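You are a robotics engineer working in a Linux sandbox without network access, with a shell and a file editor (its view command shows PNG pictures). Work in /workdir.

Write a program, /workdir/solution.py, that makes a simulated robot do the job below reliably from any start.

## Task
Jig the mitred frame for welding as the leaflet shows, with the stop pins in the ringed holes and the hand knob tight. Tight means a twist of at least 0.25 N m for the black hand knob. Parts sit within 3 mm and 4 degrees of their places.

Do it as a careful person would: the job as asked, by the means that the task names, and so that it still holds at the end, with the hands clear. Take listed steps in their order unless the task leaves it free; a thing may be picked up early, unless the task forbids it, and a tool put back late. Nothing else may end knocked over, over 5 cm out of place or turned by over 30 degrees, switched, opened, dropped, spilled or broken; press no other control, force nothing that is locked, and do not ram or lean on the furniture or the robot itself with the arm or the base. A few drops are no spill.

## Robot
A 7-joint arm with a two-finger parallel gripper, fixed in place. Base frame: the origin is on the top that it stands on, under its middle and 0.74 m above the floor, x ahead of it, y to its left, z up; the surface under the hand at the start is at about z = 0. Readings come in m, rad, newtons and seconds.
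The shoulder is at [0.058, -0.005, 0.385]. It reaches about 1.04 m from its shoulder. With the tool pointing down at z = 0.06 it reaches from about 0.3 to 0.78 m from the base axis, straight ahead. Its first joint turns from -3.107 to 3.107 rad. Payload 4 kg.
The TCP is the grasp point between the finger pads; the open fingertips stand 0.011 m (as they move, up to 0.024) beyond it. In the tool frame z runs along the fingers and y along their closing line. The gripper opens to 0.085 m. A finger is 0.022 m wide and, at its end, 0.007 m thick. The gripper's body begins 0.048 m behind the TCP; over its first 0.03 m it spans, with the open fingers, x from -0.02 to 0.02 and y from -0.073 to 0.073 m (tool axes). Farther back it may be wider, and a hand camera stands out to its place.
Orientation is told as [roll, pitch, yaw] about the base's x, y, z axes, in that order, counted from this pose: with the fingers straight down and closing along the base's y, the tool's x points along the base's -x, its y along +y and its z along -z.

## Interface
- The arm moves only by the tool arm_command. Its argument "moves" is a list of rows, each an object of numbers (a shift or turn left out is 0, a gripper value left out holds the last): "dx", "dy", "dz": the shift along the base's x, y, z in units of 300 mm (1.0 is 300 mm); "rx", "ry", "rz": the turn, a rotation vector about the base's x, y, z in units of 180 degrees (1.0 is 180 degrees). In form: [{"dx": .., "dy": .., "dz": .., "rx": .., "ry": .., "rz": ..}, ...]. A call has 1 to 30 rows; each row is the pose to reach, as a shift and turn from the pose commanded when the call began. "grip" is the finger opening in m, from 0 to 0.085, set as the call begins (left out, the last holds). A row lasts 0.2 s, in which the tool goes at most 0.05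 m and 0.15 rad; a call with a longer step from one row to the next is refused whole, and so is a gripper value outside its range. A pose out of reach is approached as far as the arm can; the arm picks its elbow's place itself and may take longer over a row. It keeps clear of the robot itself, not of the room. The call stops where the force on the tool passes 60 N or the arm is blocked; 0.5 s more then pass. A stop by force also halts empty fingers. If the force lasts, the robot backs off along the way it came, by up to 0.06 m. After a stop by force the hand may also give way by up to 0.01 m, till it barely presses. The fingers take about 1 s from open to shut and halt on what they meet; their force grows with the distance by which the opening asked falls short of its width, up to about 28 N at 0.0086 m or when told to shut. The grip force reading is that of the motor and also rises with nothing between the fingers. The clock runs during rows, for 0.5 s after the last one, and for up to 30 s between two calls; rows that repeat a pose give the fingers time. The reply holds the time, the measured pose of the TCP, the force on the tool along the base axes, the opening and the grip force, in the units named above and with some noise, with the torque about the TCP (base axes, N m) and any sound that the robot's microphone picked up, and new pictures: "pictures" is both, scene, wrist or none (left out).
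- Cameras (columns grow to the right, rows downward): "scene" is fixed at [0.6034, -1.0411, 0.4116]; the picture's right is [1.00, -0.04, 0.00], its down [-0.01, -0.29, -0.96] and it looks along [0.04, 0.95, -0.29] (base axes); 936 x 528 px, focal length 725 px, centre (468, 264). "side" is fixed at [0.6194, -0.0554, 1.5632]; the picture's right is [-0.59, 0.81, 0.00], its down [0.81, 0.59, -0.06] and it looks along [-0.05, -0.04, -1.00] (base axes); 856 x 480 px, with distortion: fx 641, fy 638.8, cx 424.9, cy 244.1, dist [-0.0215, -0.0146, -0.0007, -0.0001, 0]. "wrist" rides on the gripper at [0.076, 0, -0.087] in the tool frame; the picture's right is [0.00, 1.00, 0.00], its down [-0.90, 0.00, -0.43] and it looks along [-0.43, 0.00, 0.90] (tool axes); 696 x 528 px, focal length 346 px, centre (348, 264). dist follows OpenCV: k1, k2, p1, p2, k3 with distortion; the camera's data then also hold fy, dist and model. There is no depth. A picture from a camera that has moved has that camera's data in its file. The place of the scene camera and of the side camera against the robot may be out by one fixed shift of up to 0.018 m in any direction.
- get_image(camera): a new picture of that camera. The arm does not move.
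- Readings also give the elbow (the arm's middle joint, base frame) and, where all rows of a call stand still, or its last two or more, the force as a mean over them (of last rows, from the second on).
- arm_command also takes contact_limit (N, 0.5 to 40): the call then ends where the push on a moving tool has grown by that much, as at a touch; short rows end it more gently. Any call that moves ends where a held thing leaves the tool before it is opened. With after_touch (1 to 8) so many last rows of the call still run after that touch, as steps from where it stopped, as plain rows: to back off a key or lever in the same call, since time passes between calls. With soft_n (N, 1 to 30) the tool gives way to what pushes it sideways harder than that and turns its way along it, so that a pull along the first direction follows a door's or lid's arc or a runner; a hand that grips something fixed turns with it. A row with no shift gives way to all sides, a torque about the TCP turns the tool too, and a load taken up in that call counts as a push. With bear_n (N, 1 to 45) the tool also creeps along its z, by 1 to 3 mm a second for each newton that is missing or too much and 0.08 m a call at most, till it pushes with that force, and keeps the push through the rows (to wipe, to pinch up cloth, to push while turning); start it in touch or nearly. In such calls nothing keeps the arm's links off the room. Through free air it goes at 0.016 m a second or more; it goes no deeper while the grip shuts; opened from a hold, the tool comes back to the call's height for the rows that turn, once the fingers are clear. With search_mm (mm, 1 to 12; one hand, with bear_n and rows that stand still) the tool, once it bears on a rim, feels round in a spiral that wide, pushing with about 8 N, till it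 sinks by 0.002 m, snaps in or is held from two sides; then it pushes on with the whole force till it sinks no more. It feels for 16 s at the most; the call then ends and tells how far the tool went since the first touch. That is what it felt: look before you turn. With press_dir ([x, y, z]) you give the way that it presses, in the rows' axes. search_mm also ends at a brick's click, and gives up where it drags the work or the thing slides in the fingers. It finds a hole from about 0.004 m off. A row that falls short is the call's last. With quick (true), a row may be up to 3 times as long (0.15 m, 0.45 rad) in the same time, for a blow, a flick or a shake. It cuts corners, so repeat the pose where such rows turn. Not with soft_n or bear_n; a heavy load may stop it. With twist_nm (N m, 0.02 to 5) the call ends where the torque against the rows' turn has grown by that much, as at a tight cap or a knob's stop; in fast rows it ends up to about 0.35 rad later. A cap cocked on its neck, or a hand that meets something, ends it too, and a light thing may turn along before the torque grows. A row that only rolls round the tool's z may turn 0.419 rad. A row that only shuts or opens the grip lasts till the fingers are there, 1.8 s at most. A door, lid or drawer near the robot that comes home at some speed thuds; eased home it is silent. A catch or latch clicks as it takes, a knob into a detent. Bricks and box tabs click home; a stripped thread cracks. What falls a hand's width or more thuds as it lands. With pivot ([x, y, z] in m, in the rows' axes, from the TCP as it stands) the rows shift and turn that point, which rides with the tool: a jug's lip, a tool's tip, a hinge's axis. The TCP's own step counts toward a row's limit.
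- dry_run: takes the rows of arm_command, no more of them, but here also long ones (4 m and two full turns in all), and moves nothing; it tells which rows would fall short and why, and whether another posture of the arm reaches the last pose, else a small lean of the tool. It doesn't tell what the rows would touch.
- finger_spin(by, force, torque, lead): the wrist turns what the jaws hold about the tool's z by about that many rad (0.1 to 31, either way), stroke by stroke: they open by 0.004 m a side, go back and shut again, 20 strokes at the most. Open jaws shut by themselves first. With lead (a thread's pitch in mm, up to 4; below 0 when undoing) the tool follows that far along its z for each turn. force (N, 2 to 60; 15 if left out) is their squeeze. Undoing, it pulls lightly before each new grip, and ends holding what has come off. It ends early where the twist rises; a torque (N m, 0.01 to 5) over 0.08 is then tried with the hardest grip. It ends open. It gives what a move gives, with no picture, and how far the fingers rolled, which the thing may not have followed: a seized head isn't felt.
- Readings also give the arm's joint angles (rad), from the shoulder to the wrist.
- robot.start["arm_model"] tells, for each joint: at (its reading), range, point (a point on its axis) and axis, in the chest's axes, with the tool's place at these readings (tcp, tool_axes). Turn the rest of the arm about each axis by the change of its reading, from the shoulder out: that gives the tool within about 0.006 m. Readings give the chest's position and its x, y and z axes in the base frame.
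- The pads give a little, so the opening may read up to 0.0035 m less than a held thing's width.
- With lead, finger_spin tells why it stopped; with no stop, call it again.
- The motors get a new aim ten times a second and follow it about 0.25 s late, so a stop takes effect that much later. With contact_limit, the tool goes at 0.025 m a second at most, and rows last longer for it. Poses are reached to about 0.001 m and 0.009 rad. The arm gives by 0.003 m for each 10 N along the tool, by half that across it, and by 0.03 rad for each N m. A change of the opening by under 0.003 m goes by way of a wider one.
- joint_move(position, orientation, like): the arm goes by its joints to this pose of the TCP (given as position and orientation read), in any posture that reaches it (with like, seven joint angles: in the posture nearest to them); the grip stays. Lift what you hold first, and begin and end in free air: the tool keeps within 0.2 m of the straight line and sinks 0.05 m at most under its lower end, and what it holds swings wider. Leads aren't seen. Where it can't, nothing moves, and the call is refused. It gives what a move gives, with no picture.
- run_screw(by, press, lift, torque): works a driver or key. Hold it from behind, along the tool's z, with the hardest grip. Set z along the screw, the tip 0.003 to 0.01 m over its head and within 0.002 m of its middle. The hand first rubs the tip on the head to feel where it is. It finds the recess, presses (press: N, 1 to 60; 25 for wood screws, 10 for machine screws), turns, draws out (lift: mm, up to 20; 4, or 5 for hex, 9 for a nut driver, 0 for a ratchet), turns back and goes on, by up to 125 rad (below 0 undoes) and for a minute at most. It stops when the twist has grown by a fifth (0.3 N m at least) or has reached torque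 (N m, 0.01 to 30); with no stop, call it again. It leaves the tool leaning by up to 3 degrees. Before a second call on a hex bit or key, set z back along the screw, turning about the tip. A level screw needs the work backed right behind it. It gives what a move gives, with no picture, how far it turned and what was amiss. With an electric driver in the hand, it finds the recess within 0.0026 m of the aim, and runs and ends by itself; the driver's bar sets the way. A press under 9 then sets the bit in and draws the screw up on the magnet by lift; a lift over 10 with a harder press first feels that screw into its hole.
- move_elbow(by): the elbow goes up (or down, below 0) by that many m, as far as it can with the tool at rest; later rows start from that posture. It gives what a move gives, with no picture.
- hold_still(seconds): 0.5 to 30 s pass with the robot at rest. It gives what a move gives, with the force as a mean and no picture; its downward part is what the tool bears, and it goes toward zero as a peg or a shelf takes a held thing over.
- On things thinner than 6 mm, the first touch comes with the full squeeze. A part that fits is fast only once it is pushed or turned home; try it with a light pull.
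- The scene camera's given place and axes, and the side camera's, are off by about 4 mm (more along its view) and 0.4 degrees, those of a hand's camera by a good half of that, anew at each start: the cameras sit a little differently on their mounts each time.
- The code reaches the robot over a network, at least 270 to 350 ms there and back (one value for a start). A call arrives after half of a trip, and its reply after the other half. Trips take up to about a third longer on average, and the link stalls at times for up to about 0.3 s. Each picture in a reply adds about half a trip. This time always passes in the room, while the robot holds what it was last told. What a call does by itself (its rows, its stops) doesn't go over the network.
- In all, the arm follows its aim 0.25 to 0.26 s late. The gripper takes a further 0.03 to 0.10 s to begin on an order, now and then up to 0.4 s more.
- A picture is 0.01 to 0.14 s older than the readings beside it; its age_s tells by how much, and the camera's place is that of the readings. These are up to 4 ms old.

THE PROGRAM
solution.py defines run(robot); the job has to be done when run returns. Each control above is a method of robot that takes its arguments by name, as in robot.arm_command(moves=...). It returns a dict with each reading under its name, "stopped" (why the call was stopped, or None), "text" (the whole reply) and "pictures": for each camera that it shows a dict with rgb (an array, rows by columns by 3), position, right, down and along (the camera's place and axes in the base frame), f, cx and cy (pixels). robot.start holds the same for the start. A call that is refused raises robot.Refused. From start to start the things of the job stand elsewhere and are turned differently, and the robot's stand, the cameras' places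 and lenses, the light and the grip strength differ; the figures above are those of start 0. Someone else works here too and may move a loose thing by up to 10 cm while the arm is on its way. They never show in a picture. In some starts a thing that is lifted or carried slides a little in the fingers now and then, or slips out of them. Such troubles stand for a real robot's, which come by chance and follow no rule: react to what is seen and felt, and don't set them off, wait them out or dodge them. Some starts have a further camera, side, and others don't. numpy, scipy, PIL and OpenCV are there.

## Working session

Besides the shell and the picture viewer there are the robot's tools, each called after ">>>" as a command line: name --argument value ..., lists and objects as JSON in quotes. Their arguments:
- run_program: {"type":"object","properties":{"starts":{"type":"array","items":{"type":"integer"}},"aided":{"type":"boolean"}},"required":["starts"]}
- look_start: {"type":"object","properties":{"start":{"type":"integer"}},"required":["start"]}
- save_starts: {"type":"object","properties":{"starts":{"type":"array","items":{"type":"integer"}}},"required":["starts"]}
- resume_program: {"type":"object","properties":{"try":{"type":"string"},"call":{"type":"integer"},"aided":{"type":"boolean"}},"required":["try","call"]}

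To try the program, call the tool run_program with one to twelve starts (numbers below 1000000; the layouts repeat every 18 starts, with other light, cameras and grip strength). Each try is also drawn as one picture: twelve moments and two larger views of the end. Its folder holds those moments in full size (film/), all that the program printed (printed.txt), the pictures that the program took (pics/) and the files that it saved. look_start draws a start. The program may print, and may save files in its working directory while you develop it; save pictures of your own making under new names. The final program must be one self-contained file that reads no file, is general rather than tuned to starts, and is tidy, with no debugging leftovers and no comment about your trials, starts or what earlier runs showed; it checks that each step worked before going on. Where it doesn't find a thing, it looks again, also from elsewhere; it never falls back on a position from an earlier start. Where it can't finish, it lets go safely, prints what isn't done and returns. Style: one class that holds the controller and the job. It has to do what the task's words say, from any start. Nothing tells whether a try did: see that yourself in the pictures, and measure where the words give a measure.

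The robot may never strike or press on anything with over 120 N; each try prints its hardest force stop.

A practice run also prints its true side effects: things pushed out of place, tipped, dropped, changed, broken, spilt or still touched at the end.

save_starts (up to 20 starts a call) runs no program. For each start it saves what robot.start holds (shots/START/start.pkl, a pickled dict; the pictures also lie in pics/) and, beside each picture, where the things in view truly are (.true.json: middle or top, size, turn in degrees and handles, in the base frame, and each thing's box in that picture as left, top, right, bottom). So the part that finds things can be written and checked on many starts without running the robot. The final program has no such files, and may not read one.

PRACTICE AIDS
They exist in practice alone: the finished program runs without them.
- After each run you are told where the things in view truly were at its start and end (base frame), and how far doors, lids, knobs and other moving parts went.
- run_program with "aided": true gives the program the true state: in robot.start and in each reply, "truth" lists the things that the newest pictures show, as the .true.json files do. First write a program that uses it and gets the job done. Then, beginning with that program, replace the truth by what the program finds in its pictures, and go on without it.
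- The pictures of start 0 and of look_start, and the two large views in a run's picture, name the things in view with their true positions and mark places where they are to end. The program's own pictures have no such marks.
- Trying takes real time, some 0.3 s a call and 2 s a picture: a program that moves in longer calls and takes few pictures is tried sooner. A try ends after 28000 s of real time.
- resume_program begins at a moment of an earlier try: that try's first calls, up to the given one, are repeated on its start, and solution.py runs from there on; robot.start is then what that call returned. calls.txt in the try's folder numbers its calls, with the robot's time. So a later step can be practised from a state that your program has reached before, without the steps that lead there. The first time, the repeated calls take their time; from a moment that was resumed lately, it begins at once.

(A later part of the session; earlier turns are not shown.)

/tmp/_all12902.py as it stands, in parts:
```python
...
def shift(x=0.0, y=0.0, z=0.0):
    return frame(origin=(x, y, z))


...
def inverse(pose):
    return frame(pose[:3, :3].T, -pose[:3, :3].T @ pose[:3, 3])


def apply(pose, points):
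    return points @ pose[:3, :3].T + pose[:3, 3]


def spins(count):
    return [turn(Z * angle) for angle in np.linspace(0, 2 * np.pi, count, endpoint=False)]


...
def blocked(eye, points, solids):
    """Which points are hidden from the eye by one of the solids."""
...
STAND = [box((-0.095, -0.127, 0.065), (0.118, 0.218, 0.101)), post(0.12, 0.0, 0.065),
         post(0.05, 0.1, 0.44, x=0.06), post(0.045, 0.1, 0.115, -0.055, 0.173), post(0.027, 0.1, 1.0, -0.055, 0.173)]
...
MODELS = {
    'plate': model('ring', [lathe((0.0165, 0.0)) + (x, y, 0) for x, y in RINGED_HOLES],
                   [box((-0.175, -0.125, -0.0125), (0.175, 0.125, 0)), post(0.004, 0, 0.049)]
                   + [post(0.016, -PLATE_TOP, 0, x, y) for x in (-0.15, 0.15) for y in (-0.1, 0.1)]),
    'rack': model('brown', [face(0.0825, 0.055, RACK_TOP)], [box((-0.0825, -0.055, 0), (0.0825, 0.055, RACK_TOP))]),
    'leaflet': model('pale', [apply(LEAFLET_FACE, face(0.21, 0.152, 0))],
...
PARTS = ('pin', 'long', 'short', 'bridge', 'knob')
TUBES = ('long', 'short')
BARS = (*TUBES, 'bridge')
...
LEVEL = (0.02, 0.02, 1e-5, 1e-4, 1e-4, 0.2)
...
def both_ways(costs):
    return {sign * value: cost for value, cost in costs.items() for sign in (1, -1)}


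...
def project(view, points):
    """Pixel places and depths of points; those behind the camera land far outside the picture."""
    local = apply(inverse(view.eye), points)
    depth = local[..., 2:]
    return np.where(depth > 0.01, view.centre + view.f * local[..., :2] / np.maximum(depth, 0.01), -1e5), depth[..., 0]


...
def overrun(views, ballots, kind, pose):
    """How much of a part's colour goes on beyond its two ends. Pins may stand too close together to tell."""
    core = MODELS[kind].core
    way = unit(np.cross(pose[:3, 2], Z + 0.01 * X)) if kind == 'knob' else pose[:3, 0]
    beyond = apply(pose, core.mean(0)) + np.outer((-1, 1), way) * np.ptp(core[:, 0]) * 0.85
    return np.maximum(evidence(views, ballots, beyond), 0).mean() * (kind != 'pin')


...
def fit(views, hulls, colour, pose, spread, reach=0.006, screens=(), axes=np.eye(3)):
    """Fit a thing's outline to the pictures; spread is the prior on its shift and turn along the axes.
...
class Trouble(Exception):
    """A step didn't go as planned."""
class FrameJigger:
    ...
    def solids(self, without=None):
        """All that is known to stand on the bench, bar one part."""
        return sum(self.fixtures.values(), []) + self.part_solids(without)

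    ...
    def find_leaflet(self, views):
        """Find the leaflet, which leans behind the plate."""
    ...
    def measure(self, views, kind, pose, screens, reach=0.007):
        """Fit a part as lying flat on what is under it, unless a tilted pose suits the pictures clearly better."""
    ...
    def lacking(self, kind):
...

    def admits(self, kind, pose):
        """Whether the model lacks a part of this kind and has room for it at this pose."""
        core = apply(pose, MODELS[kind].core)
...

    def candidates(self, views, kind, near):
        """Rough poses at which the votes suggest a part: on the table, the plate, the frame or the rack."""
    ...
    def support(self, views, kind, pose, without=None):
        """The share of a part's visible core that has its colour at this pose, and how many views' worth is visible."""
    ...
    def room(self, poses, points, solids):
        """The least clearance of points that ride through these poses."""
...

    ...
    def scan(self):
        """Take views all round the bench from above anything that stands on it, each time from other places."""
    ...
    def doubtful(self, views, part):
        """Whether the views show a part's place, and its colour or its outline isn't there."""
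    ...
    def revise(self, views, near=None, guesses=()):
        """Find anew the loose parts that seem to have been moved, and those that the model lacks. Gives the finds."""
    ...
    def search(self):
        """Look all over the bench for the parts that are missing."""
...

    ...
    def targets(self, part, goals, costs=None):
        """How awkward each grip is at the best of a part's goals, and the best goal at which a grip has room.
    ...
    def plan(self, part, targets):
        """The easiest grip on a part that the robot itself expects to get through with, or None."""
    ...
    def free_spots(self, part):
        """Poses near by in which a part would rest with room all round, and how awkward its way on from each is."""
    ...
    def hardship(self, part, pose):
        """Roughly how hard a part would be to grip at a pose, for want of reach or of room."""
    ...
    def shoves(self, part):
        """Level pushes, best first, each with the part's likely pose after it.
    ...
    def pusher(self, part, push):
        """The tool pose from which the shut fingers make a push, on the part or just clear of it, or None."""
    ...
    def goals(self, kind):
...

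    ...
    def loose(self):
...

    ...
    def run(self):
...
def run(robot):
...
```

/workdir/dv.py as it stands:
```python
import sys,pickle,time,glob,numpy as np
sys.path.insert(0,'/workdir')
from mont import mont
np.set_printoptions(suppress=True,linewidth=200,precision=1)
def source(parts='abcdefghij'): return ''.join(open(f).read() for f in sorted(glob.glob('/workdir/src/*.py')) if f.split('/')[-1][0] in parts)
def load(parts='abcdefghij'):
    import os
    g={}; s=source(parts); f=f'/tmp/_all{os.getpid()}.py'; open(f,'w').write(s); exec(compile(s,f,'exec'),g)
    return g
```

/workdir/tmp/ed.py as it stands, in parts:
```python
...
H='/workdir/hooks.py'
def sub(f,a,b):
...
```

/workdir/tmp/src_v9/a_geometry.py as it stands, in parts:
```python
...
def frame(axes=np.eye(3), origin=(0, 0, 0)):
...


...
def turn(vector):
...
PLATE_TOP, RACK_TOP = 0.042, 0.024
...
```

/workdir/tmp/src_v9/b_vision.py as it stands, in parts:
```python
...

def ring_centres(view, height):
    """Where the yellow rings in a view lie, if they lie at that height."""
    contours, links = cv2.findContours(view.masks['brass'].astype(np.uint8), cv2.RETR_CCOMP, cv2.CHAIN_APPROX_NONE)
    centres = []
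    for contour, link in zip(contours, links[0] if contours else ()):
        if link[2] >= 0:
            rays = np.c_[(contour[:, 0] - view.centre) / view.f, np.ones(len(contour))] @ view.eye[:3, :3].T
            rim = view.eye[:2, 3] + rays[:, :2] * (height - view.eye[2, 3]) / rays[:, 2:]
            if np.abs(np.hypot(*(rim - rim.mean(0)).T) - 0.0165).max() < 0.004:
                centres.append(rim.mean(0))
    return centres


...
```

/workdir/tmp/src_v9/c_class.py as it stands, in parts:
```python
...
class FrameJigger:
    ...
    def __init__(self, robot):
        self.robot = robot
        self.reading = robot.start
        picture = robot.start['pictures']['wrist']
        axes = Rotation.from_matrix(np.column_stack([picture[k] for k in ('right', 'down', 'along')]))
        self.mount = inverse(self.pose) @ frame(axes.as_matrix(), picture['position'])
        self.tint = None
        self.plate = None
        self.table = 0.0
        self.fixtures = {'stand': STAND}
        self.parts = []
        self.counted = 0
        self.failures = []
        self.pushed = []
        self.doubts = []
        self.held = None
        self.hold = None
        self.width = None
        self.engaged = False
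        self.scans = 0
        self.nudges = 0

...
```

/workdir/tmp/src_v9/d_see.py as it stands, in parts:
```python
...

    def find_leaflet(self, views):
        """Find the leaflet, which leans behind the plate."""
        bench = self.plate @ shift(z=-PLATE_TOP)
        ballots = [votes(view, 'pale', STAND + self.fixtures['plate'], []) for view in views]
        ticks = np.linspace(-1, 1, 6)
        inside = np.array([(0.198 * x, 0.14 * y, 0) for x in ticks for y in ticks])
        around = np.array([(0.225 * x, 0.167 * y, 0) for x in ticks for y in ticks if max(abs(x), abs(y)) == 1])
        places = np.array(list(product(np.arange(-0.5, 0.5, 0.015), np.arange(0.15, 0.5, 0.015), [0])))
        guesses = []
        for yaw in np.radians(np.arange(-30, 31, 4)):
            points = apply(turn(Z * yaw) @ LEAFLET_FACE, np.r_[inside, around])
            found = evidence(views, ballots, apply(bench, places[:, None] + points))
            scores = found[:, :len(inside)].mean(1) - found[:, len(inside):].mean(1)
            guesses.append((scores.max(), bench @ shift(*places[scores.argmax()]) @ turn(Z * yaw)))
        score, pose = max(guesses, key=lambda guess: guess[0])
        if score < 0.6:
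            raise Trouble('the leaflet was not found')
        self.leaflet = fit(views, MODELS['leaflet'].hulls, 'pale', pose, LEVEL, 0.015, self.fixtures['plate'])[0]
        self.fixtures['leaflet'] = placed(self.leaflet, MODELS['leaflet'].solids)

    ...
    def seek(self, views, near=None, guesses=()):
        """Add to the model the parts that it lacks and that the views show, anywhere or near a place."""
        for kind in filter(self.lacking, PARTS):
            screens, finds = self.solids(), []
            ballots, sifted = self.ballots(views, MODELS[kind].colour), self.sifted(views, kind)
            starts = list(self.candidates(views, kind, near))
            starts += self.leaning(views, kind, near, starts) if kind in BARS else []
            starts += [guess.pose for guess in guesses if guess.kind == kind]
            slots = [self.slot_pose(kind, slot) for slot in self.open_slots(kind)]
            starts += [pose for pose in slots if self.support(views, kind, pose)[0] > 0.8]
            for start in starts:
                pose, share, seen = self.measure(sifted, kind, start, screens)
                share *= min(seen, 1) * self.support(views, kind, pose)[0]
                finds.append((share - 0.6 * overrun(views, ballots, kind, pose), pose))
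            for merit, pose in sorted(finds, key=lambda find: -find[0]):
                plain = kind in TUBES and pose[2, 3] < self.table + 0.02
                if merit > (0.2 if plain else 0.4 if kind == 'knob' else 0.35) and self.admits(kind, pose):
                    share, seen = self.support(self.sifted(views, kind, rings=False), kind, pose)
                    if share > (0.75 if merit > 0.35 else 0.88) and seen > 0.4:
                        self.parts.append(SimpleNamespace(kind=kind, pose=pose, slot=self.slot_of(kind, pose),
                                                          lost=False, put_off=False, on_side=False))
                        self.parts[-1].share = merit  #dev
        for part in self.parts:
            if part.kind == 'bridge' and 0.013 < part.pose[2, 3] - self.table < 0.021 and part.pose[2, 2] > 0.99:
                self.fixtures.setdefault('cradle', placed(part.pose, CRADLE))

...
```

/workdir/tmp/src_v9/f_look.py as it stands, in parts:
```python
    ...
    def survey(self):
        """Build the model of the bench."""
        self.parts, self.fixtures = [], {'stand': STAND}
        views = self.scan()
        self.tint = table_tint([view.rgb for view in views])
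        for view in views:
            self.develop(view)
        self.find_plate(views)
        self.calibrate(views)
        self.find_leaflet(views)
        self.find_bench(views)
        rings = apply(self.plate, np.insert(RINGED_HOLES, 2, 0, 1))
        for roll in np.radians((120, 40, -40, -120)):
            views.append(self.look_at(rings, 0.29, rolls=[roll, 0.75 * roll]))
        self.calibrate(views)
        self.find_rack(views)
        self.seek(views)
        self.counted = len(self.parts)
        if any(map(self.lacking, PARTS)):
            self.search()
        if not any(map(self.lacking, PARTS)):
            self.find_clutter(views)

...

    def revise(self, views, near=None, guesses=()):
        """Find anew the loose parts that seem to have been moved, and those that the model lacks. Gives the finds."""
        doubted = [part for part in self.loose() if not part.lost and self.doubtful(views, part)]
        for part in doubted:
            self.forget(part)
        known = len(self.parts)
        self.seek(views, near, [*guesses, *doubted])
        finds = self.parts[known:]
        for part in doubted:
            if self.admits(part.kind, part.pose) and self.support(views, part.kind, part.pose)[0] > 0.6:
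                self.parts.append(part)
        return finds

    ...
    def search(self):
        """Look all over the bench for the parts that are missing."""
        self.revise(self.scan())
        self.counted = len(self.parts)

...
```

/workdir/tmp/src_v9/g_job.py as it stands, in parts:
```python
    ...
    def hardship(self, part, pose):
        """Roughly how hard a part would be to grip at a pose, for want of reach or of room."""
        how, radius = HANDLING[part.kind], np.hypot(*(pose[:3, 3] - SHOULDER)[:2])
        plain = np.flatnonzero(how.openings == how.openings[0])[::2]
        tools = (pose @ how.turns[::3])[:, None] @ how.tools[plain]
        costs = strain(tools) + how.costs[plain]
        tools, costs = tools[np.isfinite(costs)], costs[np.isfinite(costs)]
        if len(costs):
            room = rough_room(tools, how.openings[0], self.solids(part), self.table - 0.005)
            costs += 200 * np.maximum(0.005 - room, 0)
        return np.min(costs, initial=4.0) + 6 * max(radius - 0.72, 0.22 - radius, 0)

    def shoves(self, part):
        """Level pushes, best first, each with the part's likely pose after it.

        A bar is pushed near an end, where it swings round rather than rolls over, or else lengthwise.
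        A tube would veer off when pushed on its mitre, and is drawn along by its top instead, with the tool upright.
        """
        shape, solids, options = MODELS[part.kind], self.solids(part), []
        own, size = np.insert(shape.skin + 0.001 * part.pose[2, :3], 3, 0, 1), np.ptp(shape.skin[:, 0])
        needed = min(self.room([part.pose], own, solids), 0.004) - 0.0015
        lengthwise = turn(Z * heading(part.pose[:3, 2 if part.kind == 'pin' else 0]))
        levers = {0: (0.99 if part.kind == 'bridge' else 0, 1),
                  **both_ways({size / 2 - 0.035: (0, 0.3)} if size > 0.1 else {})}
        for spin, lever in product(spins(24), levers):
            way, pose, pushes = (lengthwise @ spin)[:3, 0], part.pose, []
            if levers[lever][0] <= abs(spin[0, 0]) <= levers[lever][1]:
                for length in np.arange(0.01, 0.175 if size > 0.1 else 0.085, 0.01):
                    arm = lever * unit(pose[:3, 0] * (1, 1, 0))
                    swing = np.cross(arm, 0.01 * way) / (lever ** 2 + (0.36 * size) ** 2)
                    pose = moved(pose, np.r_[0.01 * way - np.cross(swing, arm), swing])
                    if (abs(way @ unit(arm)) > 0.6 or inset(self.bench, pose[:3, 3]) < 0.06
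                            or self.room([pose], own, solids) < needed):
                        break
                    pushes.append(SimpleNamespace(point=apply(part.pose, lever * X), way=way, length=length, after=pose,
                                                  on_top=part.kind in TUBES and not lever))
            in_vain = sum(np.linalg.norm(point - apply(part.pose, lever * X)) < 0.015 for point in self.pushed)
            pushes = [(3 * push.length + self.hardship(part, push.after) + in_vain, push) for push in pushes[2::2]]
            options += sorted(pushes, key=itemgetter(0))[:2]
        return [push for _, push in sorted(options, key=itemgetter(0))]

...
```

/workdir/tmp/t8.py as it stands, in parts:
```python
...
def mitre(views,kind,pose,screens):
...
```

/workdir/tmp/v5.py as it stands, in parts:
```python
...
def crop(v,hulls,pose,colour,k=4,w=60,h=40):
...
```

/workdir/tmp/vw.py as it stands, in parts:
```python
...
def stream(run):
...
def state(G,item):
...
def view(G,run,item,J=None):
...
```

```bash
cd /workdir/tmp && cat > e30.py <<'E'
from ed import *
sub(D,'''    def find_leaflet(self, views):
        """Find the leaflet, which leans behind the plate."""''','''    def find_leaflet(self, views):
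        """Find the leaflet, which leans behind the plate and is light enough to be shifted."""''')
sub(D,'''        if score < 0.6:
            raise Trouble('the leaflet was not found')
        self.leaflet = fit(views, MODELS['leaflet'].hulls, 'pale', pose, LEVEL, 0.015, self.fixtures['plate'])[0]
''','''        starts = [pose, pose @ shift(y=0.012), pose @ shift(y=-0.012)] if score > 0.6 else []
        starts += [] if self.leaflet is None else [self.leaflet]
        if not starts:
            raise Trouble('the leaflet was not found')
        self.leaflet = max((fit(views, MODELS['leaflet'].hulls, 'pale', start, LEVEL, 0.015, self.fixtures['plate'])
                            for start in starts), key=itemgetter(1))[0]
''')
sub(C,'''        self.plate = None
''','''        self.plate = None
        self.leaflet = None
''')
sub(D,'''                finds.append((share - 0.6 * overrun(views, ballots, kind, pose), pose))
            for merit, pose in sorted(finds, key=lambda find: -find[0]):
''','''                merit = share - 0.6 * overrun(views, ballots, kind, pose)
                finds.append((merit + credit(kind, pose, seen, guesses), merit, pose))
            for _, merit, pose in sorted(finds, key=lambda find: -find[0]):
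''')
sub(B,'''def ring_centres(''','''def credit(kind, pose, seen, guesses):
    """How much more a find of a tube counts for being in full view and where it was: a short one may pass for half a long."""
    gaps = [np.linalg.norm((guess.pose - pose)[:2, 3]) for guess in guesses if guess.kind == kind]
    return (0.2 * min(seen, 2) + 0.2 * np.exp(-(min(gaps, default=1.0) / 0.04) ** 2)) * (kind in TUBES)


def ring_centres(''')
sub(B,'''    """How much more a find of a tube counts for being in full view and where it was: a short one may pass for half a long."""
''','''    """What speaks for a tube besides its fit, as a short one may pass for part of a long: a full view, an old place."""
''')
sub(F,'''    def revise(self, views, near=None, guesses=()):
        """Find anew the loose parts that seem to have been moved, and those that the model lacks. Gives the finds."""
        doubted = [part for part in self.loose() if not part.lost and self.doubtful(views, part)]
''','''    def revise(self, views, near=None, guesses=(), kinds=()):
        """Find anew the loose parts that are of these kinds or seem to have been moved, and those that the model lacks.

        Gives the finds.
        """
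        doubted = [part for part in self.loose()
                   if not part.lost and (part.kind in kinds or self.doubtful(views, part))]
''')
sub(F,'''        """Look all over the bench for the parts that are missing."""
        self.revise(self.scan())
''','''        """Look all over the bench for the parts that are missing. A missing tube may have been taken for another."""
        views = self.scan()
        self.find_leaflet(views)
        self.revise(views, kinds=TUBES if any(map(self.lacking, TUBES)) else ())
''')
sub(F,'''        self.parts, self.fixtures = [], {'stand': STAND}
''','''        self.parts, self.leaflet, self.fixtures = [], None, {'stand': STAND}
''')
E
python3 e30.py && cat > t56.py <<'E'
# replay searches: t56.py run...
from vw import *
import re,time
G=dv.load(); globals().update(G); np.set_printoptions(suppress=True,precision=1,linewidth=200)
for r in sys.argv[1:]:
    S=stream(r); lines=open(f'/workdir/runs/{r}/dev.txt').read().splitlines(); u=None
    for line in lines:
        m=re.search(r'v(\d+)\] +(unwound|searched)',line)
        if not m: continue
        if m[2]=='unwound': u=int(m[1]); continue
        n=int(m[1]); J=state(G,S[n-1]); old=J.leaflet.copy()
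        for p in J.parts: p.share=getattr(p,'share',1)
        V=[view(G,r,it,J) for it in S[u:n]]; J.scan=lambda: V; t0=time.time(); J.search()
        T=[t for it in S[u:n] for t in it[5]]; bad=[]
        for p in J.loose():
            e=min((np.linalg.norm(t['centre']-p.pose[:3,3]) for t in T if p.kind in t['name'].split()),default=9)
            if e>0.004 or p.share<0.5: bad.append(f'{p.kind} {e*1000:.0f}mm q{p.share:.2f}')
        L=[t for t in T if 'leaflet' in t['name']]
        print(r,n,line.split('; ')[-1],'-> lacks',[k for k in PARTS if J.lacking(k)],bad,'leaflet err',apply(inverse(J.leaflet),np.array(L[0]['centre']))[:2]*1000 if L else None,f'{time.time()-t0:.0f}s',flush=True)
E
(timeout 500 python3 t56.py 032_start141 032_start139 > ra.txt 2>&1 & (timeout 500 python3 t56.py 032_start143 032_start135 032_start138; python3 t19.py long 032_start141) > rb.txt 2>&1; wait); cut -c1-250 ra.txt rb.txt
```

```text
032_start141 34 lacks [] -> lacks [] [] leaflet err [-0.4 -0.9] 18s
032_start141 90 lacks ['long'] -> lacks [] [] leaflet err [-0.7 -0.3] 15s
032_start141 102 lacks ['long'] -> lacks [] [] leaflet err [-0.7 -0.8] 11s
032_start141 112 lacks ['long'] -> lacks [] [] leaflet err [-0.1 -0.1] 13s
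032_start139 36 lacks ['pin'] -> lacks [] [] leaflet err [-0.3 -0.4] 4s
032_start139 62 lacks ['pin'] -> lacks [] [] leaflet err [-0.6 -1. ] 4s
032_start139 70 lacks ['pin'] -> lacks [] [] leaflet err [-0.3 -0.5] 3s
032_start139 80 lacks ['pin'] -> lacks [] [] leaflet err [-0.7 -0.3] 4s
032_start143 27 lacks [] -> lacks [] ['pin 3mm q0.44'] leaflet err [-0.4 -0.8] 6s
032_start143 42 lacks ['pin'] -> lacks ['pin'] [] leaflet err [-0.5 -0.7] 8s
032_start143 70 lacks [] -> lacks [] ['pin 7mm q0.40'] leaflet err [-0.3 -1.1] 2s
032_start143 82 lacks ['pin'] -> lacks ['pin'] [] leaflet err [-0.3 -1. ] 3s
032_start138 53 lacks [] -> lacks [] ['long 5mm q0.84'] leaflet err [-1.1 -0.6] 6s
032_start141 74 long q0.69  err [-0.1  0.7 -0.4] tilt 0/ 0 1.1s
032_start141 77 long q0.49  err [ 84.9 138.2  -0.4] tilt 0/ 0 0.6s
032_start141 80 long NOT FOUND
032_start141 92 long q0.59  err [ 0.5  1.  -0.4] tilt 0/ 0 0.5s
```

```bash
cd /workdir/tmp && cat > e31.py <<'E'
from ed import *
sub(G,'''        """Roughly how hard a part would be to grip at a pose, for want of reach or of room."""''',
'''        """Roughly how hard a part would be to grip at a pose, for want of reach or of room, or under the plate."""''')
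sub(G,'''        return np.min(costs, initial=4.0) + 6 * max(radius - 0.72, 0.22 - radius, 0)
''','''        under = blocked(pose[:3, 3] + Z, apply(pose, MODELS[part.kind].core), self.fixtures['plate']).mean()
        return np.min(costs, initial=4.0) + 6 * max(radius - 0.72, 0.22 - radius, 0) + 10 * under
''')
sub(G,'''        A bar is pushed near an end, where it swings round rather than rolls over, or else lengthwise.
        A tube would veer off when pushed on its mitre, and is drawn along by its top instead, with the tool upright.
''','''        A bar is pushed near an end, where it swings round rather than rolls over, or is drawn along by its top, with
        the tool upright. Only the bridge is pushed lengthwise, as a tube would veer off when pushed on its mitre.
''')
sub(G,'''        levers = {0: (0.99 if part.kind == 'bridge' else 0, 1),
                  **both_ways({size / 2 - 0.035: (0, 0.3)} if size > 0.1 else {})}
        for spin, lever in product(spins(24), levers):
            way, pose, pushes = (lengthwise @ spin)[:3, 0], part.pose, []
            if levers[lever][0] <= abs(spin[0, 0]) <= levers[lever][1]:
                for length in np.arange(0.01, 0.175 if size > 0.1 else 0.085, 0.01):
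''','''        bar, end = part.kind in BARS, size / 2 - 0.035
        manners = [(0, 0, 1, bar)] + [(end, 0, 0.3, False), (-end, 0, 0.3, False)] * bar
        manners += [(0, 0.99, 1, False)] * (part.kind == 'bridge')
        for spin, (lever, least, most, on_top) in product(spins(24), manners):
            way, pose, pushes = (lengthwise @ spin)[:3, 0], part.pose, []
            if least <= abs(spin[0, 0]) <= most:
                for length in np.arange(0.01, 0.175 if bar else 0.085, 0.01):
''')
sub(G,'''                                                  on_top=part.kind in TUBES and not lever))
''','''                                                  on_top=on_top))
''')
sub(G,'''            pushes = [(3 * push.length + self.hardship(part, push.after) + in_vain, push) for push in pushes[2::2]]
''','''            pushes = [(3 * push.length + self.hardship(part, push.after) + in_vain + 0.1 * on_top, push)
                      for push in pushes[2::2]]
''')
E
python3 e31.py; cat > t57.py <<'E'
# replay inspection then choose what to do: t57.py run kind n...
from vw import *
import re,time
G=dv.load(); globals().update(G); np.set_printoptions(suppress=True,precision=1,linewidth=200)
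def decide(J,f):
    J.feasible=lambda s: True; t0=time.time()
    p=J.plan(f,J.targets(f,J.goals(f.kind))); q=None if p else J.plan(f,J.targets(f,*J.free_spots(f)))
    print('  direct',p and (round(p.cost,2),p.width,p.slide*1000),'aside',q and (round(q.cost,2),q.width,q.slide*1000),f'{time.time()-t0:.0f}s')
    if p or q: return
    k=0
    for push in J.shoves(f):
        ok=J.pusher(f,push) is not None; k+=1
        print('  push',push.way*push.length*1000,'top' if push.on_top else '',(push.point-f.pose[:3,3])*1000,f'hard {J.hardship(f,push.after):.2f}',ok,f'{time.time()-t0:.0f}s')
        if ok: f.pose=push.after; return True
        if k>25: break
if __name__=='__main__':
  r,kind=sys.argv[1:3]; S=stream(r)
  for n in map(int,sys.argv[3:]):
    J=state(G,S[n]); J.failures=[]; J.pushed=[]
    f=[p for p in J.loose() if p.kind==kind][0]; print(n,f.pose[:3,3]*1000,f'hard {J.hardship(f,f.pose):.2f}')
    for _ in range(3):
        if not decide(J,f): break
E
python3 t57.py 032_start130 bridge 118 121 127 2>&1 | cut -c1-200 & python3 - <<'E' > rb.txt 2>&1
from t57 import *
r='032_start139'; S=stream(r); n=62; J=state(G,S[n-1]); V=[view(G,r,it,J) for it in S[52:n]]; J.scan=lambda: V; J.search()
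f=J.loose(); f=[p for p in f if p.kind=='pin'][0]; print(f.pose[:3,3]*1000)
for _ in range(3):
    if not decide(J,f): break
E
wait; cut -c1-200 rb.txt
```

```text
118 [301.6 540.8   5. ] hard 2.16
  direct None aside None 19s
  push [  5.6 -29.5   0. ]  [0. 0. 0.] hard 3.31 True 20s
  direct None aside None 17s
  push [-29.9   2.3   0. ]  [  9.1 -48.2  -0. ] hard 1.37 False 19s
  push [-29.5  -5.6   0. ]  [  9.1 -48.2  -0. ] hard 1.93 True 19s
  direct (np.float64(0.21), np.float64(0.03), array([ 0., 35.,  0.])) aside None 0s
121 [308.3 491.    5. ] hard 3.53
  direct None aside None 26s
  push [-12.5  89.1   0. ]  [0. 0. 0.] hard 1.60 False 28s
  push [-12.5  89.1   0. ] top [0. 0. 0.] hard 1.60 True 28s
  direct None aside (np.float64(2.27), np.float64(0.03), array([2.5, 0. , 0. ])) 15s
127 [311.9 430.2   5. ] hard 7.30
  direct None aside None 31s
  push [ -9.  129.7   0. ]  [0. 0. 0.] hard 2.27 False 35s
  push [-10.4 149.6   0. ]  [0. 0. 0.] hard 2.22 False 35s
  push [ -9.  129.7   0. ] top [0. 0. 0.] hard 2.27 False 35s
  push [-10.4 149.6   0. ] top [0. 0. 0.] hard 2.22 False 35s
  push [-52.8  46.    0. ] top [0. 0. 0.] hard 3.85 False 35s
  push [-16.3  47.3   0. ] top [0. 0. 0.] hard 4.32 False 35s
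  push [-27.9  41.5   0. ] top [0. 0. 0.] hard 4.52 False 35s
  push [-9.8 28.4  0. ] top [0. 0. 0.] hard 5.14 False 35s
  push [ 5.7 29.4  0. ] top [0. 0. 0.] hard 5.14 False 35s
  push [-22.6  19.7   0. ] top [0. 0. 0.] hard 5.19 False 35s
  push [-44.9  21.9   0. ] top [0. 0. 0.] hard 5.19 False 35s
  push [-16.8  24.9   0. ] top [0. 0. 0.] hard 5.29 False 35s
  push [-27.   13.2   0. ] top [0. 0. 0.] hard 5.96 False 35s
  push [-49.1   9.6   0. ] top [0. 0. 0.] hard 6.07 False 35s
  push [-49.1   9.6   0. ]  [-3.4 48.9 -0. ] hard 6.78 True 35s
  direct None aside None 30s
  push [-57.9  68.9   0. ] top [0. 0. 0.] hard 0.94 False 34s
  push [-45.1  53.6   0. ] top [0. 0. 0.] hard 2.19 False 34s
  push [68.9 57.9  0. ]  [ 20.8 -44.4   0. ] hard 2.34 False 34s
  push [17. 47.  0.] top [0. 0. 0.] hard 3.01 False 34s
  push [ 2.6 29.9  0. ] top [0. 0. 0.] hard 3.92 False 34s
  push [-5.2 29.5  0. ] top [0. 0. 0.] hard 3.95 False 34s
  push [-12.7  27.2   0. ]  [0. 0. 0.] hard 4.26 False 34s
  push [53.6 45.1  0. ]  [ 20.8 -44.4   0. ] hard 4.21 False 34s
  push [-12.7  27.2   0. ] top [0. 0. 0.] hard 4.26 False 34s
  push [10.2 28.2  0. ] top [0. 0. 0.] hard 4.26 False 34s
  push [-41.   28.6   0. ] top [0. 0. 0.] hard 4.21 False 34s
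  push [17.2 24.6  0. ] top [0. 0. 0.] hard 4.57 False 34s
  push [28.6 41.   0. ] top [0. 0. 0.] hard 4.68 False 34s
  push [38.3 32.2  0. ]  [-20.8  44.4  -0. ] hard 4.82 False 35s
  push [23.  19.3  0. ]  [-20.8  44.4  -0. ] hard 5.19 False 36s
  push [45.3 21.2  0. ]  [-20.8  44.4  -0. ] hard 5.14 True 36s
  direct None aside None 30s
  push [ -6.9 169.9   0. ]  [0. 0. 0.] hard 1.82 False 33s
  push [-14.9  47.7   0. ] top [0. 0. 0.] hard 2.18 False 33s
  push [ -6.9 169.9   0. ] top [0. 0. 0.] hard 1.82 False 33s
  push [-2. 50.  0.]  [0. 0. 0.] hard 2.36 False 33s
  push [-2. 50.  0.] top [0. 0. 0.] hard 2.36 False 33s
  push [-16.   25.3   0. ] top [0. 0. 0.] hard 3.13 False 33s
  push [-44.3  23.2   0. ] top [0. 0. 0.] hard 3.23 False 33s
  push [-8.9 28.6  0. ] top [0. 0. 0.] hard 3.37 False 33s
  push [ 6.6 29.3  0. ] top [0. 0. 0.] hard 3.47 False 33s
  push [-22.1  20.3   0. ] top [0. 0. 0.] hard 3.85 False 33s
  push [-48.8  11.    0. ]  [-2. 49. -0.] hard 3.90 False 33s
  push [-26.6  13.9   0. ] top [0. 0. 0.] hard 4.16 False 33s
  push [-89.9  -3.7   0. ]  [-2. 49. -0.] hard 4.30 False 33s
  push [-29.3   6.6   0. ]  [  2. -49.   0.] hard 4.52 False 33s
  push [-29.3   6.6   0. ]  [-2. 49. -0.] hard 4.52 False 34s
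  push [-29.3   6.6   0. ] top [0. 0. 0.] hard 4.52 False 34s
  push [-48.8  11.    0. ]  [  2. -49.   0.] hard 4.57 False 34s
  push [-48.8  11.    0. ] top [0. 0. 0.] hard 4.52 False 34s
  push [-69.9  -2.9   0. ]  [-2. 49. -0.] hard 4.90 False 34s
  push [-30.   -1.2   0. ]  [  2. -49.   0.] hard 5.19 False 34s
  push [-30.   -1.2   0. ] top [0. 0. 0.] hard 5.14 False 34s
  push [-28.6  -8.9   0. ]  [  2. -49.   0.] hard 5.25 False 34s
  push [-28.6  -8.9   0. ] top [0. 0. 0.] hard 5.19 False 34s
  push [-50.  -2.   0.]  [  2. -49.   0.] hard 5.25 False 35s
  push [-28.6  -8.9   0. ]  [-2. 49. -0.] hard 5.33 False 35s
  push [-50.  -2.   0.] top [0. 0. 0.] hard 5.18 False 35s
[574.3 168.3  12.6]
  direct None aside (np.float64(3.6), np.float64(0.06), array([0., 0., 0.])) 13s
```

```bash
cd /workdir/tmp; sed -n '/^MODELS/,/^PARTS/p' ../src/a_geometry.py | cut -c1-160 | head -60; cat > t58.py <<'E'
from t57 import *
for r,P,yaw,ranges in (('032_start143',(0.606,-0.008,0.0125),-134,((35,42),(63,70),(71,72),(73,82))),):
  S=stream(r); kind='pin'; P=np.array(P)
  for lo,hi in ranges:
    J=state(G,S[hi-1]); J.parts=[p for p in J.parts if np.linalg.norm(p.pose[:3,3]-P)>0.03]; views=[view(G,r,it,J) for it in S[lo-1:hi]]
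    print(lo,hi,apply(inverse(J.plate),P)*1000)
    sifted,screens=J.sifted(views,kind),J.solids(); out=[]
    true=shift(*P)@frame(J.plate[:3,:3])@turn(-Y*np.pi/2)
    for name,start in [('true',true)]+[('c',c) for c in J.candidates(views,kind,None if hi-lo>3 else P[:2])]:
      pose,share,seen=J.measure(sifted,kind,start,screens); sup=J.support(views,kind,pose)
      out.append((share*min(seen,1)*sup[0],f'{name} {(start[:3,3]-P)*1000} -> {(pose[:3,3]-P)*1000@J.plate[:3,:3]} z {pose[:3,2]@J.plate[:3,:3]} share {share:.2f} seen {seen:.2f} sup {sup[0]:.2f} {sup[1]:.2f} admits {J.admits(kind,pose)}'))
    for m,s in [out[0]]+sorted(out[1:],reverse=True)[:2]: print(f'  {m:.2f}',s)
f=SimpleNamespace(kind='pin',pose=true,slot=None,lost=False,put_off=False,on_side=False); J.parts.append(f); J.failures=[]
for _ in range(2):
    if not decide(J,f): break
E
python3 t58.py | cut -c1-200 | head -50; grep -h "pin" ../runs/031_start121/dev.txt | grep "NOT\|FORCED\|searched" | cut -c1-120; python3 - <<'E'
from vw import *
G=dv.load(); globals().update(G)
S=stream('031_start121'); J=state(G,S[-1])
for it in S[-12:]:
    for t in it[5]:
        if 'pin' in t['name'] and t['centre'][2]<0.02: print(it[0],(apply(inverse(J.plate),np.array(t['centre']))*1000).round(),t['yaw'])
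E
```

```text
MODELS = {
    'plate': model('ring', [lathe((0.0165, 0.0)) + (x, y, 0) for x, y in RINGED_HOLES],
                   [box((-0.175, -0.125, -0.0125), (0.175, 0.125, 0)), post(0.004, 0, 0.049)]
                   + [post(0.016, -PLATE_TOP, 0, x, y) for x in (-0.15, 0.15) for y in (-0.1, 0.1)]),
    'rack': model('brown', [face(0.0825, 0.055, RACK_TOP)], [box((-0.0825, -0.055, 0), (0.0825, 0.055, RACK_TOP))]),
    'leaflet': model('pale', [apply(LEAFLET_FACE, face(0.21, 0.152, 0))],
                     placed(LEAFLET_FACE, [box((-0.212, -0.155, -0.12), (0.212, 0.155, 0.002))])),
    'pin': model('brass', [lathe((0.0125, -0.01), (0.0125, 0.024), (0.009, 0.03)),
                           lathe((0.0058, -0.03), (0.0077, -0.0283), (0.0077, -0.01))],
                 [post(0.0125, -0.01, 0.03), post(0.0078, -0.03, -0.01)], 6, (0.0, 0.004, RACK_TOP, PLATE_TOP)),
    'long': model('steel', [mitred(0.273)], [box((-0.124, -0.0125, -0.0125), (0.124, 0.0125, 0.0125)),
                                            box((-0.135, 0.004, -0.0125), (0.135, 0.0125, 0.0125))], 2, FLOORS),
    'short': model('steel', [mitred(0.173)], [box((-0.074, -0.0125, -0.0125), (0.074, 0.0125, 0.0125)),
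                                             box((-0.085, 0.004, -0.0125), (0.085, 0.0125, 0.0125))], 2, FLOORS),
    'bridge': model('red', [face(0.084, 0.015, 0.005)], [box((-0.084, -0.015, -0.005), (0.084, 0.015, 0.005))],
                    floors=(0.012, *FLOORS)),
    'knob': model('black', [lobes(0), lobes(60)], [post(0.0215, 0, 0.014), post(0.01, -0.014, 0)],
                  floors=(*FLOORS, FLOORS[2] + 0.01)),
}
HUB = lathe((0.01, -0.014), (0.01, 0))
ON_EDGE = {up: model('red', [face(0.084, 0.005, 0.015 if up else -0.015)[:, [0, 2, 1]]], MODELS['bridge'].solids)
           for up in (True, False)}
CRADLE = [box((-0.058, -0.019, -0.017), (0.058, 0.019, -0.011))] + [
    box((x - 0.009, -0.024, -0.017), (x + 0.009, 0.024, -0.005)) for x in (-0.05, 0.05)]

# The ways in which a thing rests: its footprint, two heights that it fills, and its possible poses there.
EITHER_WAY = [shift(z=0.0125), shift(z=0.0125) @ turn(Z * np.pi)]
RESTS = {
    'pin': [((0.025, 0.025), (0.03, 0.05), [shift(z=0.03)]),
            ((0.025, 0.025), (0.008, 0.03), [shift(z=0.01), shift(z=0.03) @ turn(X * np.pi)]),
            ((0.055, 0.022), (0.009, 0.016), [pose @ turn(Y * np.pi / 2) for pose in EITHER_WAY])],
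    'long': [((0.25, 0.025), (0.0245,), EITHER_WAY)],
    'short': [((0.15, 0.025), (0.0245,), EITHER_WAY)],
    'bridge': [((0.168, 0.03), (0.0095,), [shift(z=0.005)]), ((0.168, 0.03), (0.0215,), [shift(z=0.017)]),
               ((0.168, 0.01), (0.0295,), [shift(z=0.015) @ turn(X * np.pi / 2)])],
    'knob': [((0.038, 0.038), (0.024,), [shift(z=0.014) @ spin for spin in spins(18)[:3]]
              + [spin @ shift(-0.005, 0, height) @ turn(Y * np.radians(tilt)) @ spins(12)[1]
                 for spin in spins(12) for tilt, height in ((55, 0.016), (90, 0.0195))]),
             ((0.038, 0.038), (0.011,), [shift(z=0.014) @ turn(X * np.pi) @ spin for spin in spins(18)[:3]])],
}
PARTS = ('pin', 'long', 'short', 'bridge', 'knob')
35 42 [164.1  97.7 -30.2]
  0.41 true [0. 0. 0.] -> [0.1 0.  0.4] z [-1. -0.  0.] share 0.72 seen 0.66 sup 0.85 0.03 admits False
  0.50 c [ 2.5 -5.5  0.7] -> [-0.4 -3.2  4.4] z [-1.  -0.1  0. ] share 0.76 seen 0.65 sup 1.00 0.02 admits False
  0.27 c [ 2.5 -5.5  0.7] -> [-0.8 -1.8  0.4] z [ 1.   0.2 -0. ] share 0.41 seen 0.78 sup 0.85 1.02 admits True
63 70 [164.1  97.7 -30.2]
  0.83 true [0. 0. 0.] -> [ 0.2 -0.4  0.4] z [-1. -0.  0.] share 0.87 seen 1.29 sup 0.95 0.14 admits False
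  0.81 c [-0.5 -5.5  0.7] -> [ 0.1 -0.6  0.4] z [-1.  -0.1  0. ] share 0.86 seen 1.29 sup 0.93 0.14 admits False
  0.40 c [-0.5 -5.5  0.7] -> [-0.5 -4.5  4.4] z [1.  0.1 0. ] share 0.46 seen 1.47 sup 0.87 2.56 admits True
71 72 [164.1  97.7 -30.2]
  0.59 true [0. 0. 0.] -> [ 0.3 -0.2  0.4] z [-1. -0. -0.] share 0.97 seen 0.61 sup 1.00 0.01 admits False
  0.59 c [ 3.5 -5.5  0.7] -> [ 0.3 -0.2  0.4] z [-1. -0. -0.] share 0.97 seen 0.61 sup 1.00 0.01 admits False
  0.20 c [ 3.5 -5.5  0.7] -> [-0.   3.5  0.4] z [1. 0. 0.] share 0.39 seen 0.68 sup 0.76 1.03 admits True
73 82 [164.1  97.7 -30.2]
  0.46 true [0. 0. 0.] -> [ 0.3 -0.4  0.4] z [-1. -0. -0.] share 0.68 seen 0.74 sup 0.91 0.03 admits False
  0.44 c [ 2.5 -5.5  0.7] -> [0.2 0.5 0.4] z [-1.  0.  0.] share 0.70 seen 0.72 sup 0.88 0.03 admits False
  0.23 c [ 2.5 -5.5  0.7] -> [-0.  -4.5  0.4] z [ 1. -0.  0.] share 0.34 seen 0.94 sup 0.73 1.07 admits True
  direct None aside None 28s
  push [ 13.  -48.3   0. ]  [0. 0. 0.] hard 0.40 False 29s
  push [ 25.  -43.3   0. ]  [0. 0. 0.] hard 0.40 False 29s
  push [ 35.4 -35.3   0. ]  [0. 0. 0.] hard 0.40 False 29s
  push [ 43.3 -25.    0. ]  [0. 0. 0.] hard 0.40 False 29s
  push [ 48.3 -12.9   0. ]  [0. 0. 0.] hard 0.41 False 29s
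  push [  0. -70.   0.]  [0. 0. 0.] hard 0.40 False 29s
  push [70.  0.  0.]  [0. 0. 0.] hard 0.41 False 29s
  push [49.5 49.5  0. ]  [0. 0. 0.] hard 0.41 False 29s
  push [67.6 18.1  0. ]  [0. 0. 0.] hard 0.44 False 29s
  push [60.6 35.   0. ]  [0. 0. 0.] hard 0.48 False 29s
  push [ 67.6 -18.1   0. ]  [0. 0. 0.] hard 0.49 False 29s
  push [35.  60.6  0. ]  [0. 0. 0.] hard 0.57 False 29s
  push [50.  0.  0.]  [0. 0. 0.] hard 0.70 False 30s
  push [48.3 13.   0. ]  [0. 0. 0.] hard 1.09 False 30s
  push [ 18.1 -67.6   0. ]  [0. 0. 0.] hard 1.15 False 30s
  push [ 60.6 -35.    0. ]  [0. 0. 0.] hard 1.17 False 30s
  push [ 35.  -60.6   0. ]  [0. 0. 0.] hard 1.66 False 30s
  push [  0. -50.   0.]  [0. 0. 0.] hard 1.77 False 30s
  push [ 49.5 -49.5   0. ]  [0. 0. 0.] hard 1.72 False 30s
  push [43.3 25.   0. ]  [0. 0. 0.] hard 1.82 False 30s
  push [-18.1 -67.6   0. ]  [0. 0. 0.] hard 1.96 False 30s
  push [18.1 67.6  0. ]  [0. 0. 0.] hard 2.26 False 30s
  push [25.  43.3  0. ]  [0. 0. 0.] hard 2.42 False 30s
  push [35.3 35.4  0. ]  [0. 0. 0.] hard 2.53 False 30s
  push [12.9 48.3  0. ]  [0. 0. 0.] hard 2.59 False 30s
  push [-0. 50.  0.]  [0. 0. 0.] hard 3.05 False 31s
[ 188.8 c85 v21] FORCED DROP pin (-170.2,54.8,48.6)
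[ 238.8 c114 v26] FORCED DROP pin (-72.6,90.7,89.8)
[ 291.5 c142 v36] searched; lacks ['pin']
[ 509.2 c265 v56] inspect pin (494.7,117.1,12.1) NOT FOUND known 11
[ 554.1 c288 v66] searched; lacks ['pin']
[ 593.8 c307 v74] searched; lacks ['pin']
[ 637.7 c330 v84] searched; lacks ['pin']
73 [-107.  102.  -30.] -173.0
74 [-107.  102.  -30.] -173.0
75 [-107.  102.  -30.] -173.0
76 [-107.  102.  -30.] -173.0
77 [-107.  102.  -30.] -173.0
78 [-107.  102.  -30.] -173.0
79 [-107.  102.  -30.] -173.0
80 [-107.  102.  -30.] -173.0
81 [-107.  102.  -30.] -173.0
82 [-107.  102.  -30.] -173.0
83 [-107.  102.  -30.] -173.0
84 [-107.  102.  -30.] -173.0
```

```bash
cd /workdir/tmp && sed -n '/^def model/,/^LEAFLET_FACE/p;/^def shape_at/,/^def grips/p' ../src/a_geometry.py | cut -c1-170 | head -70; ls ../shots | head -20 | tr '\n' ' '; python3 - <<'E'
from vw import *
import json
G=dv.load(); globals().update(G)
ims=[]
for r in ('032_start143','032_start138','032_start130'):
    S=stream(r); J=state(G,S[14]); 
    j=json.load(open(f'/workdir/runs/{r}/pics/000_scene.json')); im=cv2.imread(f'/workdir/runs/{r}/pics/000_scene.png')
    eye=frame(np.column_stack([j[k] for k in ('right','down','along')]),j['position']); v=SimpleNamespace(eye=eye,f=j['f'],centre=np.array([j['cx'],j['cy']]))
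    k=4; im=cv2.resize((255*(im/255.)**0.55).astype(np.uint8),None,fx=k,fy=k,interpolation=cv2.INTER_CUBIC)
    P=[(x,y,-PLATE_TOP) for x in (-.15,.15) for y in (-.1,.1)]+[(x,y,0) for x in (-.175,.175) for y in (-.125,.125)]
    U=project(v,apply(J.plate,np.array(P)))[0]*k
    for i,u in enumerate(U): cv2.circle(im,tuple(int(x) for x in u),4,(0,0,255) if i<4 else (255,0,0),-1)
    c=U.mean(0).astype(int); x0=max(c[0]-700,0); y0=max(c[1]-170,0); crop=np.zeros((400,1400,3),np.uint8); t=im[y0:y0+400,x0:x0+1400]; crop[:t.shape[0],:t.shape[1]]=t; ims.append(crop)
cv2.imwrite('o.png',np.vstack(ims))
E
```

```text
def model(colour, hulls, solids, count=1, floors=FLOORS[:2]):
    """A kind of thing: its colour, the convex pieces of its outline, its solids and the heights it may stand at."""
    core = np.linspace(hulls[0].mean(0), hulls[0], 10)[1:-1].reshape(-1, 3)
    return SimpleNamespace(colour=colour, hulls=hulls, solids=solids, skin=skin(solids, 0.006), core=core,
                           count=count, floors=floors)


MODELS = {
    'plate': model('ring', [lathe((0.0165, 0.0)) + (x, y, 0) for x, y in RINGED_HOLES],
                   [box((-0.175, -0.125, -0.0125), (0.175, 0.125, 0)), post(0.004, 0, 0.049)]
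                   + [post(0.016, -PLATE_TOP, 0, x, y) for x in (-0.15, 0.15) for y in (-0.1, 0.1)]),
    'rack': model('brown', [face(0.0825, 0.055, RACK_TOP)], [box((-0.0825, -0.055, 0), (0.0825, 0.055, RACK_TOP))]),
    'leaflet': model('pale', [apply(LEAFLET_FACE, face(0.21, 0.152, 0))],
                     placed(LEAFLET_FACE, [box((-0.212, -0.155, -0.12), (0.212, 0.155, 0.002))])),
    'pin': model('brass', [lathe((0.0125, -0.01), (0.0125, 0.024), (0.009, 0.03)),
                           lathe((0.0058, -0.03), (0.0077, -0.0283), (0.0077, -0.01))],
                 [post(0.0125, -0.01, 0.03), post(0.0078, -0.03, -0.01)], 6, (0.0, 0.004, RACK_TOP, PLATE_TOP)),
    'long': model('steel', [mitred(0.273)], [box((-0.124, -0.0125, -0.0125), (0.124, 0.0125, 0.0125)),
                                            box((-0.135, 0.004, -0.0125), (0.135, 0.0125, 0.0125))], 2, FLOORS),
    'short': model('steel', [mitred(0.173)], [box((-0.074, -0.0125, -0.0125), (0.074, 0.0125, 0.0125)),
                                             box((-0.085, 0.004, -0.0125), (0.085, 0.0125, 0.0125))], 2, FLOORS),
    'bridge': model('red', [face(0.084, 0.015, 0.005)], [box((-0.084, -0.015, -0.005), (0.084, 0.015, 0.005))],
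                    floors=(0.012, *FLOORS)),
    'knob': model('black', [lobes(0), lobes(60)], [post(0.0215, 0, 0.014), post(0.01, -0.014, 0)],
                  floors=(*FLOORS, FLOORS[2] + 0.01)),
}
HUB = lathe((0.01, -0.014), (0.01, 0))
ON_EDGE = {up: model('red', [face(0.084, 0.005, 0.015 if up else -0.015)[:, [0, 2, 1]]], MODELS['bridge'].solids)
           for up in (True, False)}
CRADLE = [box((-0.058, -0.019, -0.017), (0.058, 0.019, -0.011))] + [
    box((x - 0.009, -0.024, -0.017), (x + 0.009, 0.024, -0.005)) for x in (-0.05, 0.05)]

# The ways in which a thing rests: its footprint, two heights that it fills, and its possible poses there.
EITHER_WAY = [shift(z=0.0125), shift(z=0.0125) @ turn(Z * np.pi)]
RESTS = {
    'pin': [((0.025, 0.025), (0.03, 0.05), [shift(z=0.03)]),
            ((0.025, 0.025), (0.008, 0.03), [shift(z=0.01), shift(z=0.03) @ turn(X * np.pi)]),
            ((0.055, 0.022), (0.009, 0.016), [pose @ turn(Y * np.pi / 2) for pose in EITHER_WAY])],
    'long': [((0.25, 0.025), (0.0245,), EITHER_WAY)],
    'short': [((0.15, 0.025), (0.0245,), EITHER_WAY)],
    'bridge': [((0.168, 0.03), (0.0095,), [shift(z=0.005)]), ((0.168, 0.03), (0.0215,), [shift(z=0.017)]),
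               ((0.168, 0.01), (0.0295,), [shift(z=0.015) @ turn(X * np.pi / 2)])],
    'knob': [((0.038, 0.038), (0.024,), [shift(z=0.014) @ spin for spin in spins(18)[:3]]
              + [spin @ shift(-0.005, 0, height) @ turn(Y * np.radians(tilt)) @ spins(12)[1]
                 for spin in spins(12) for tilt, height in ((55, 0.016), (90, 0.0195))]),
             ((0.038, 0.038), (0.011,), [shift(z=0.014) @ turn(X * np.pi) @ spin for spin in spins(18)[:3]])],
}
PARTS = ('pin', 'long', 'short', 'bridge', 'knob')
TUBES = ('long', 'short')
BARS = (*TUBES, 'bridge')
SEEN_IN_HAND = ('pin', 'bridge')
LEVEL = (0.02, 0.02, 1e-5, 1e-4, 1e-4, 0.2)
FREE = (0.02, 0.02, 0.004, 0.15, 0.15, 0.2)
PITCHED = (0.02, 0.02, 0.004, 0.002, 0.15, 0.2)
IN_HAND = (0.003, 0.0002, 0.002, 0.002, 0.08, 0.002)
SAGGING = (0.0003, 0.0003, 0.01, 0.005, 0.005, 0.002)


def tumbled(kind, pose):
    """Whether this is the knob tipped onto its rim or lying on its head."""
    return kind == 'knob' and pose[2, 2] < 0.8


def levelled(kind, pose):
    """The pose turned to the nearest way of resting on a level top."""
    up = pose[2, :3]
    if kind == 'pin' and abs(up[2]) < 0.7:
        return frame(turn(Z * heading(pose[:3, 2]))[:3, :3] @ turn(Y * np.pi / 2)[:3, :3], pose[:3, 3])
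    axis = 1 if kind == 'bridge' and abs(up[1]) > abs(up[2]) else 2
    return moved(pose, np.r_[0, 0, 0, tilt_between(pose[:3, axis] * np.sign(up[axis]), Z)])
0 1 10 11 12 13 14 15 16 17 2 3 4 5 6 7 8 9 
```

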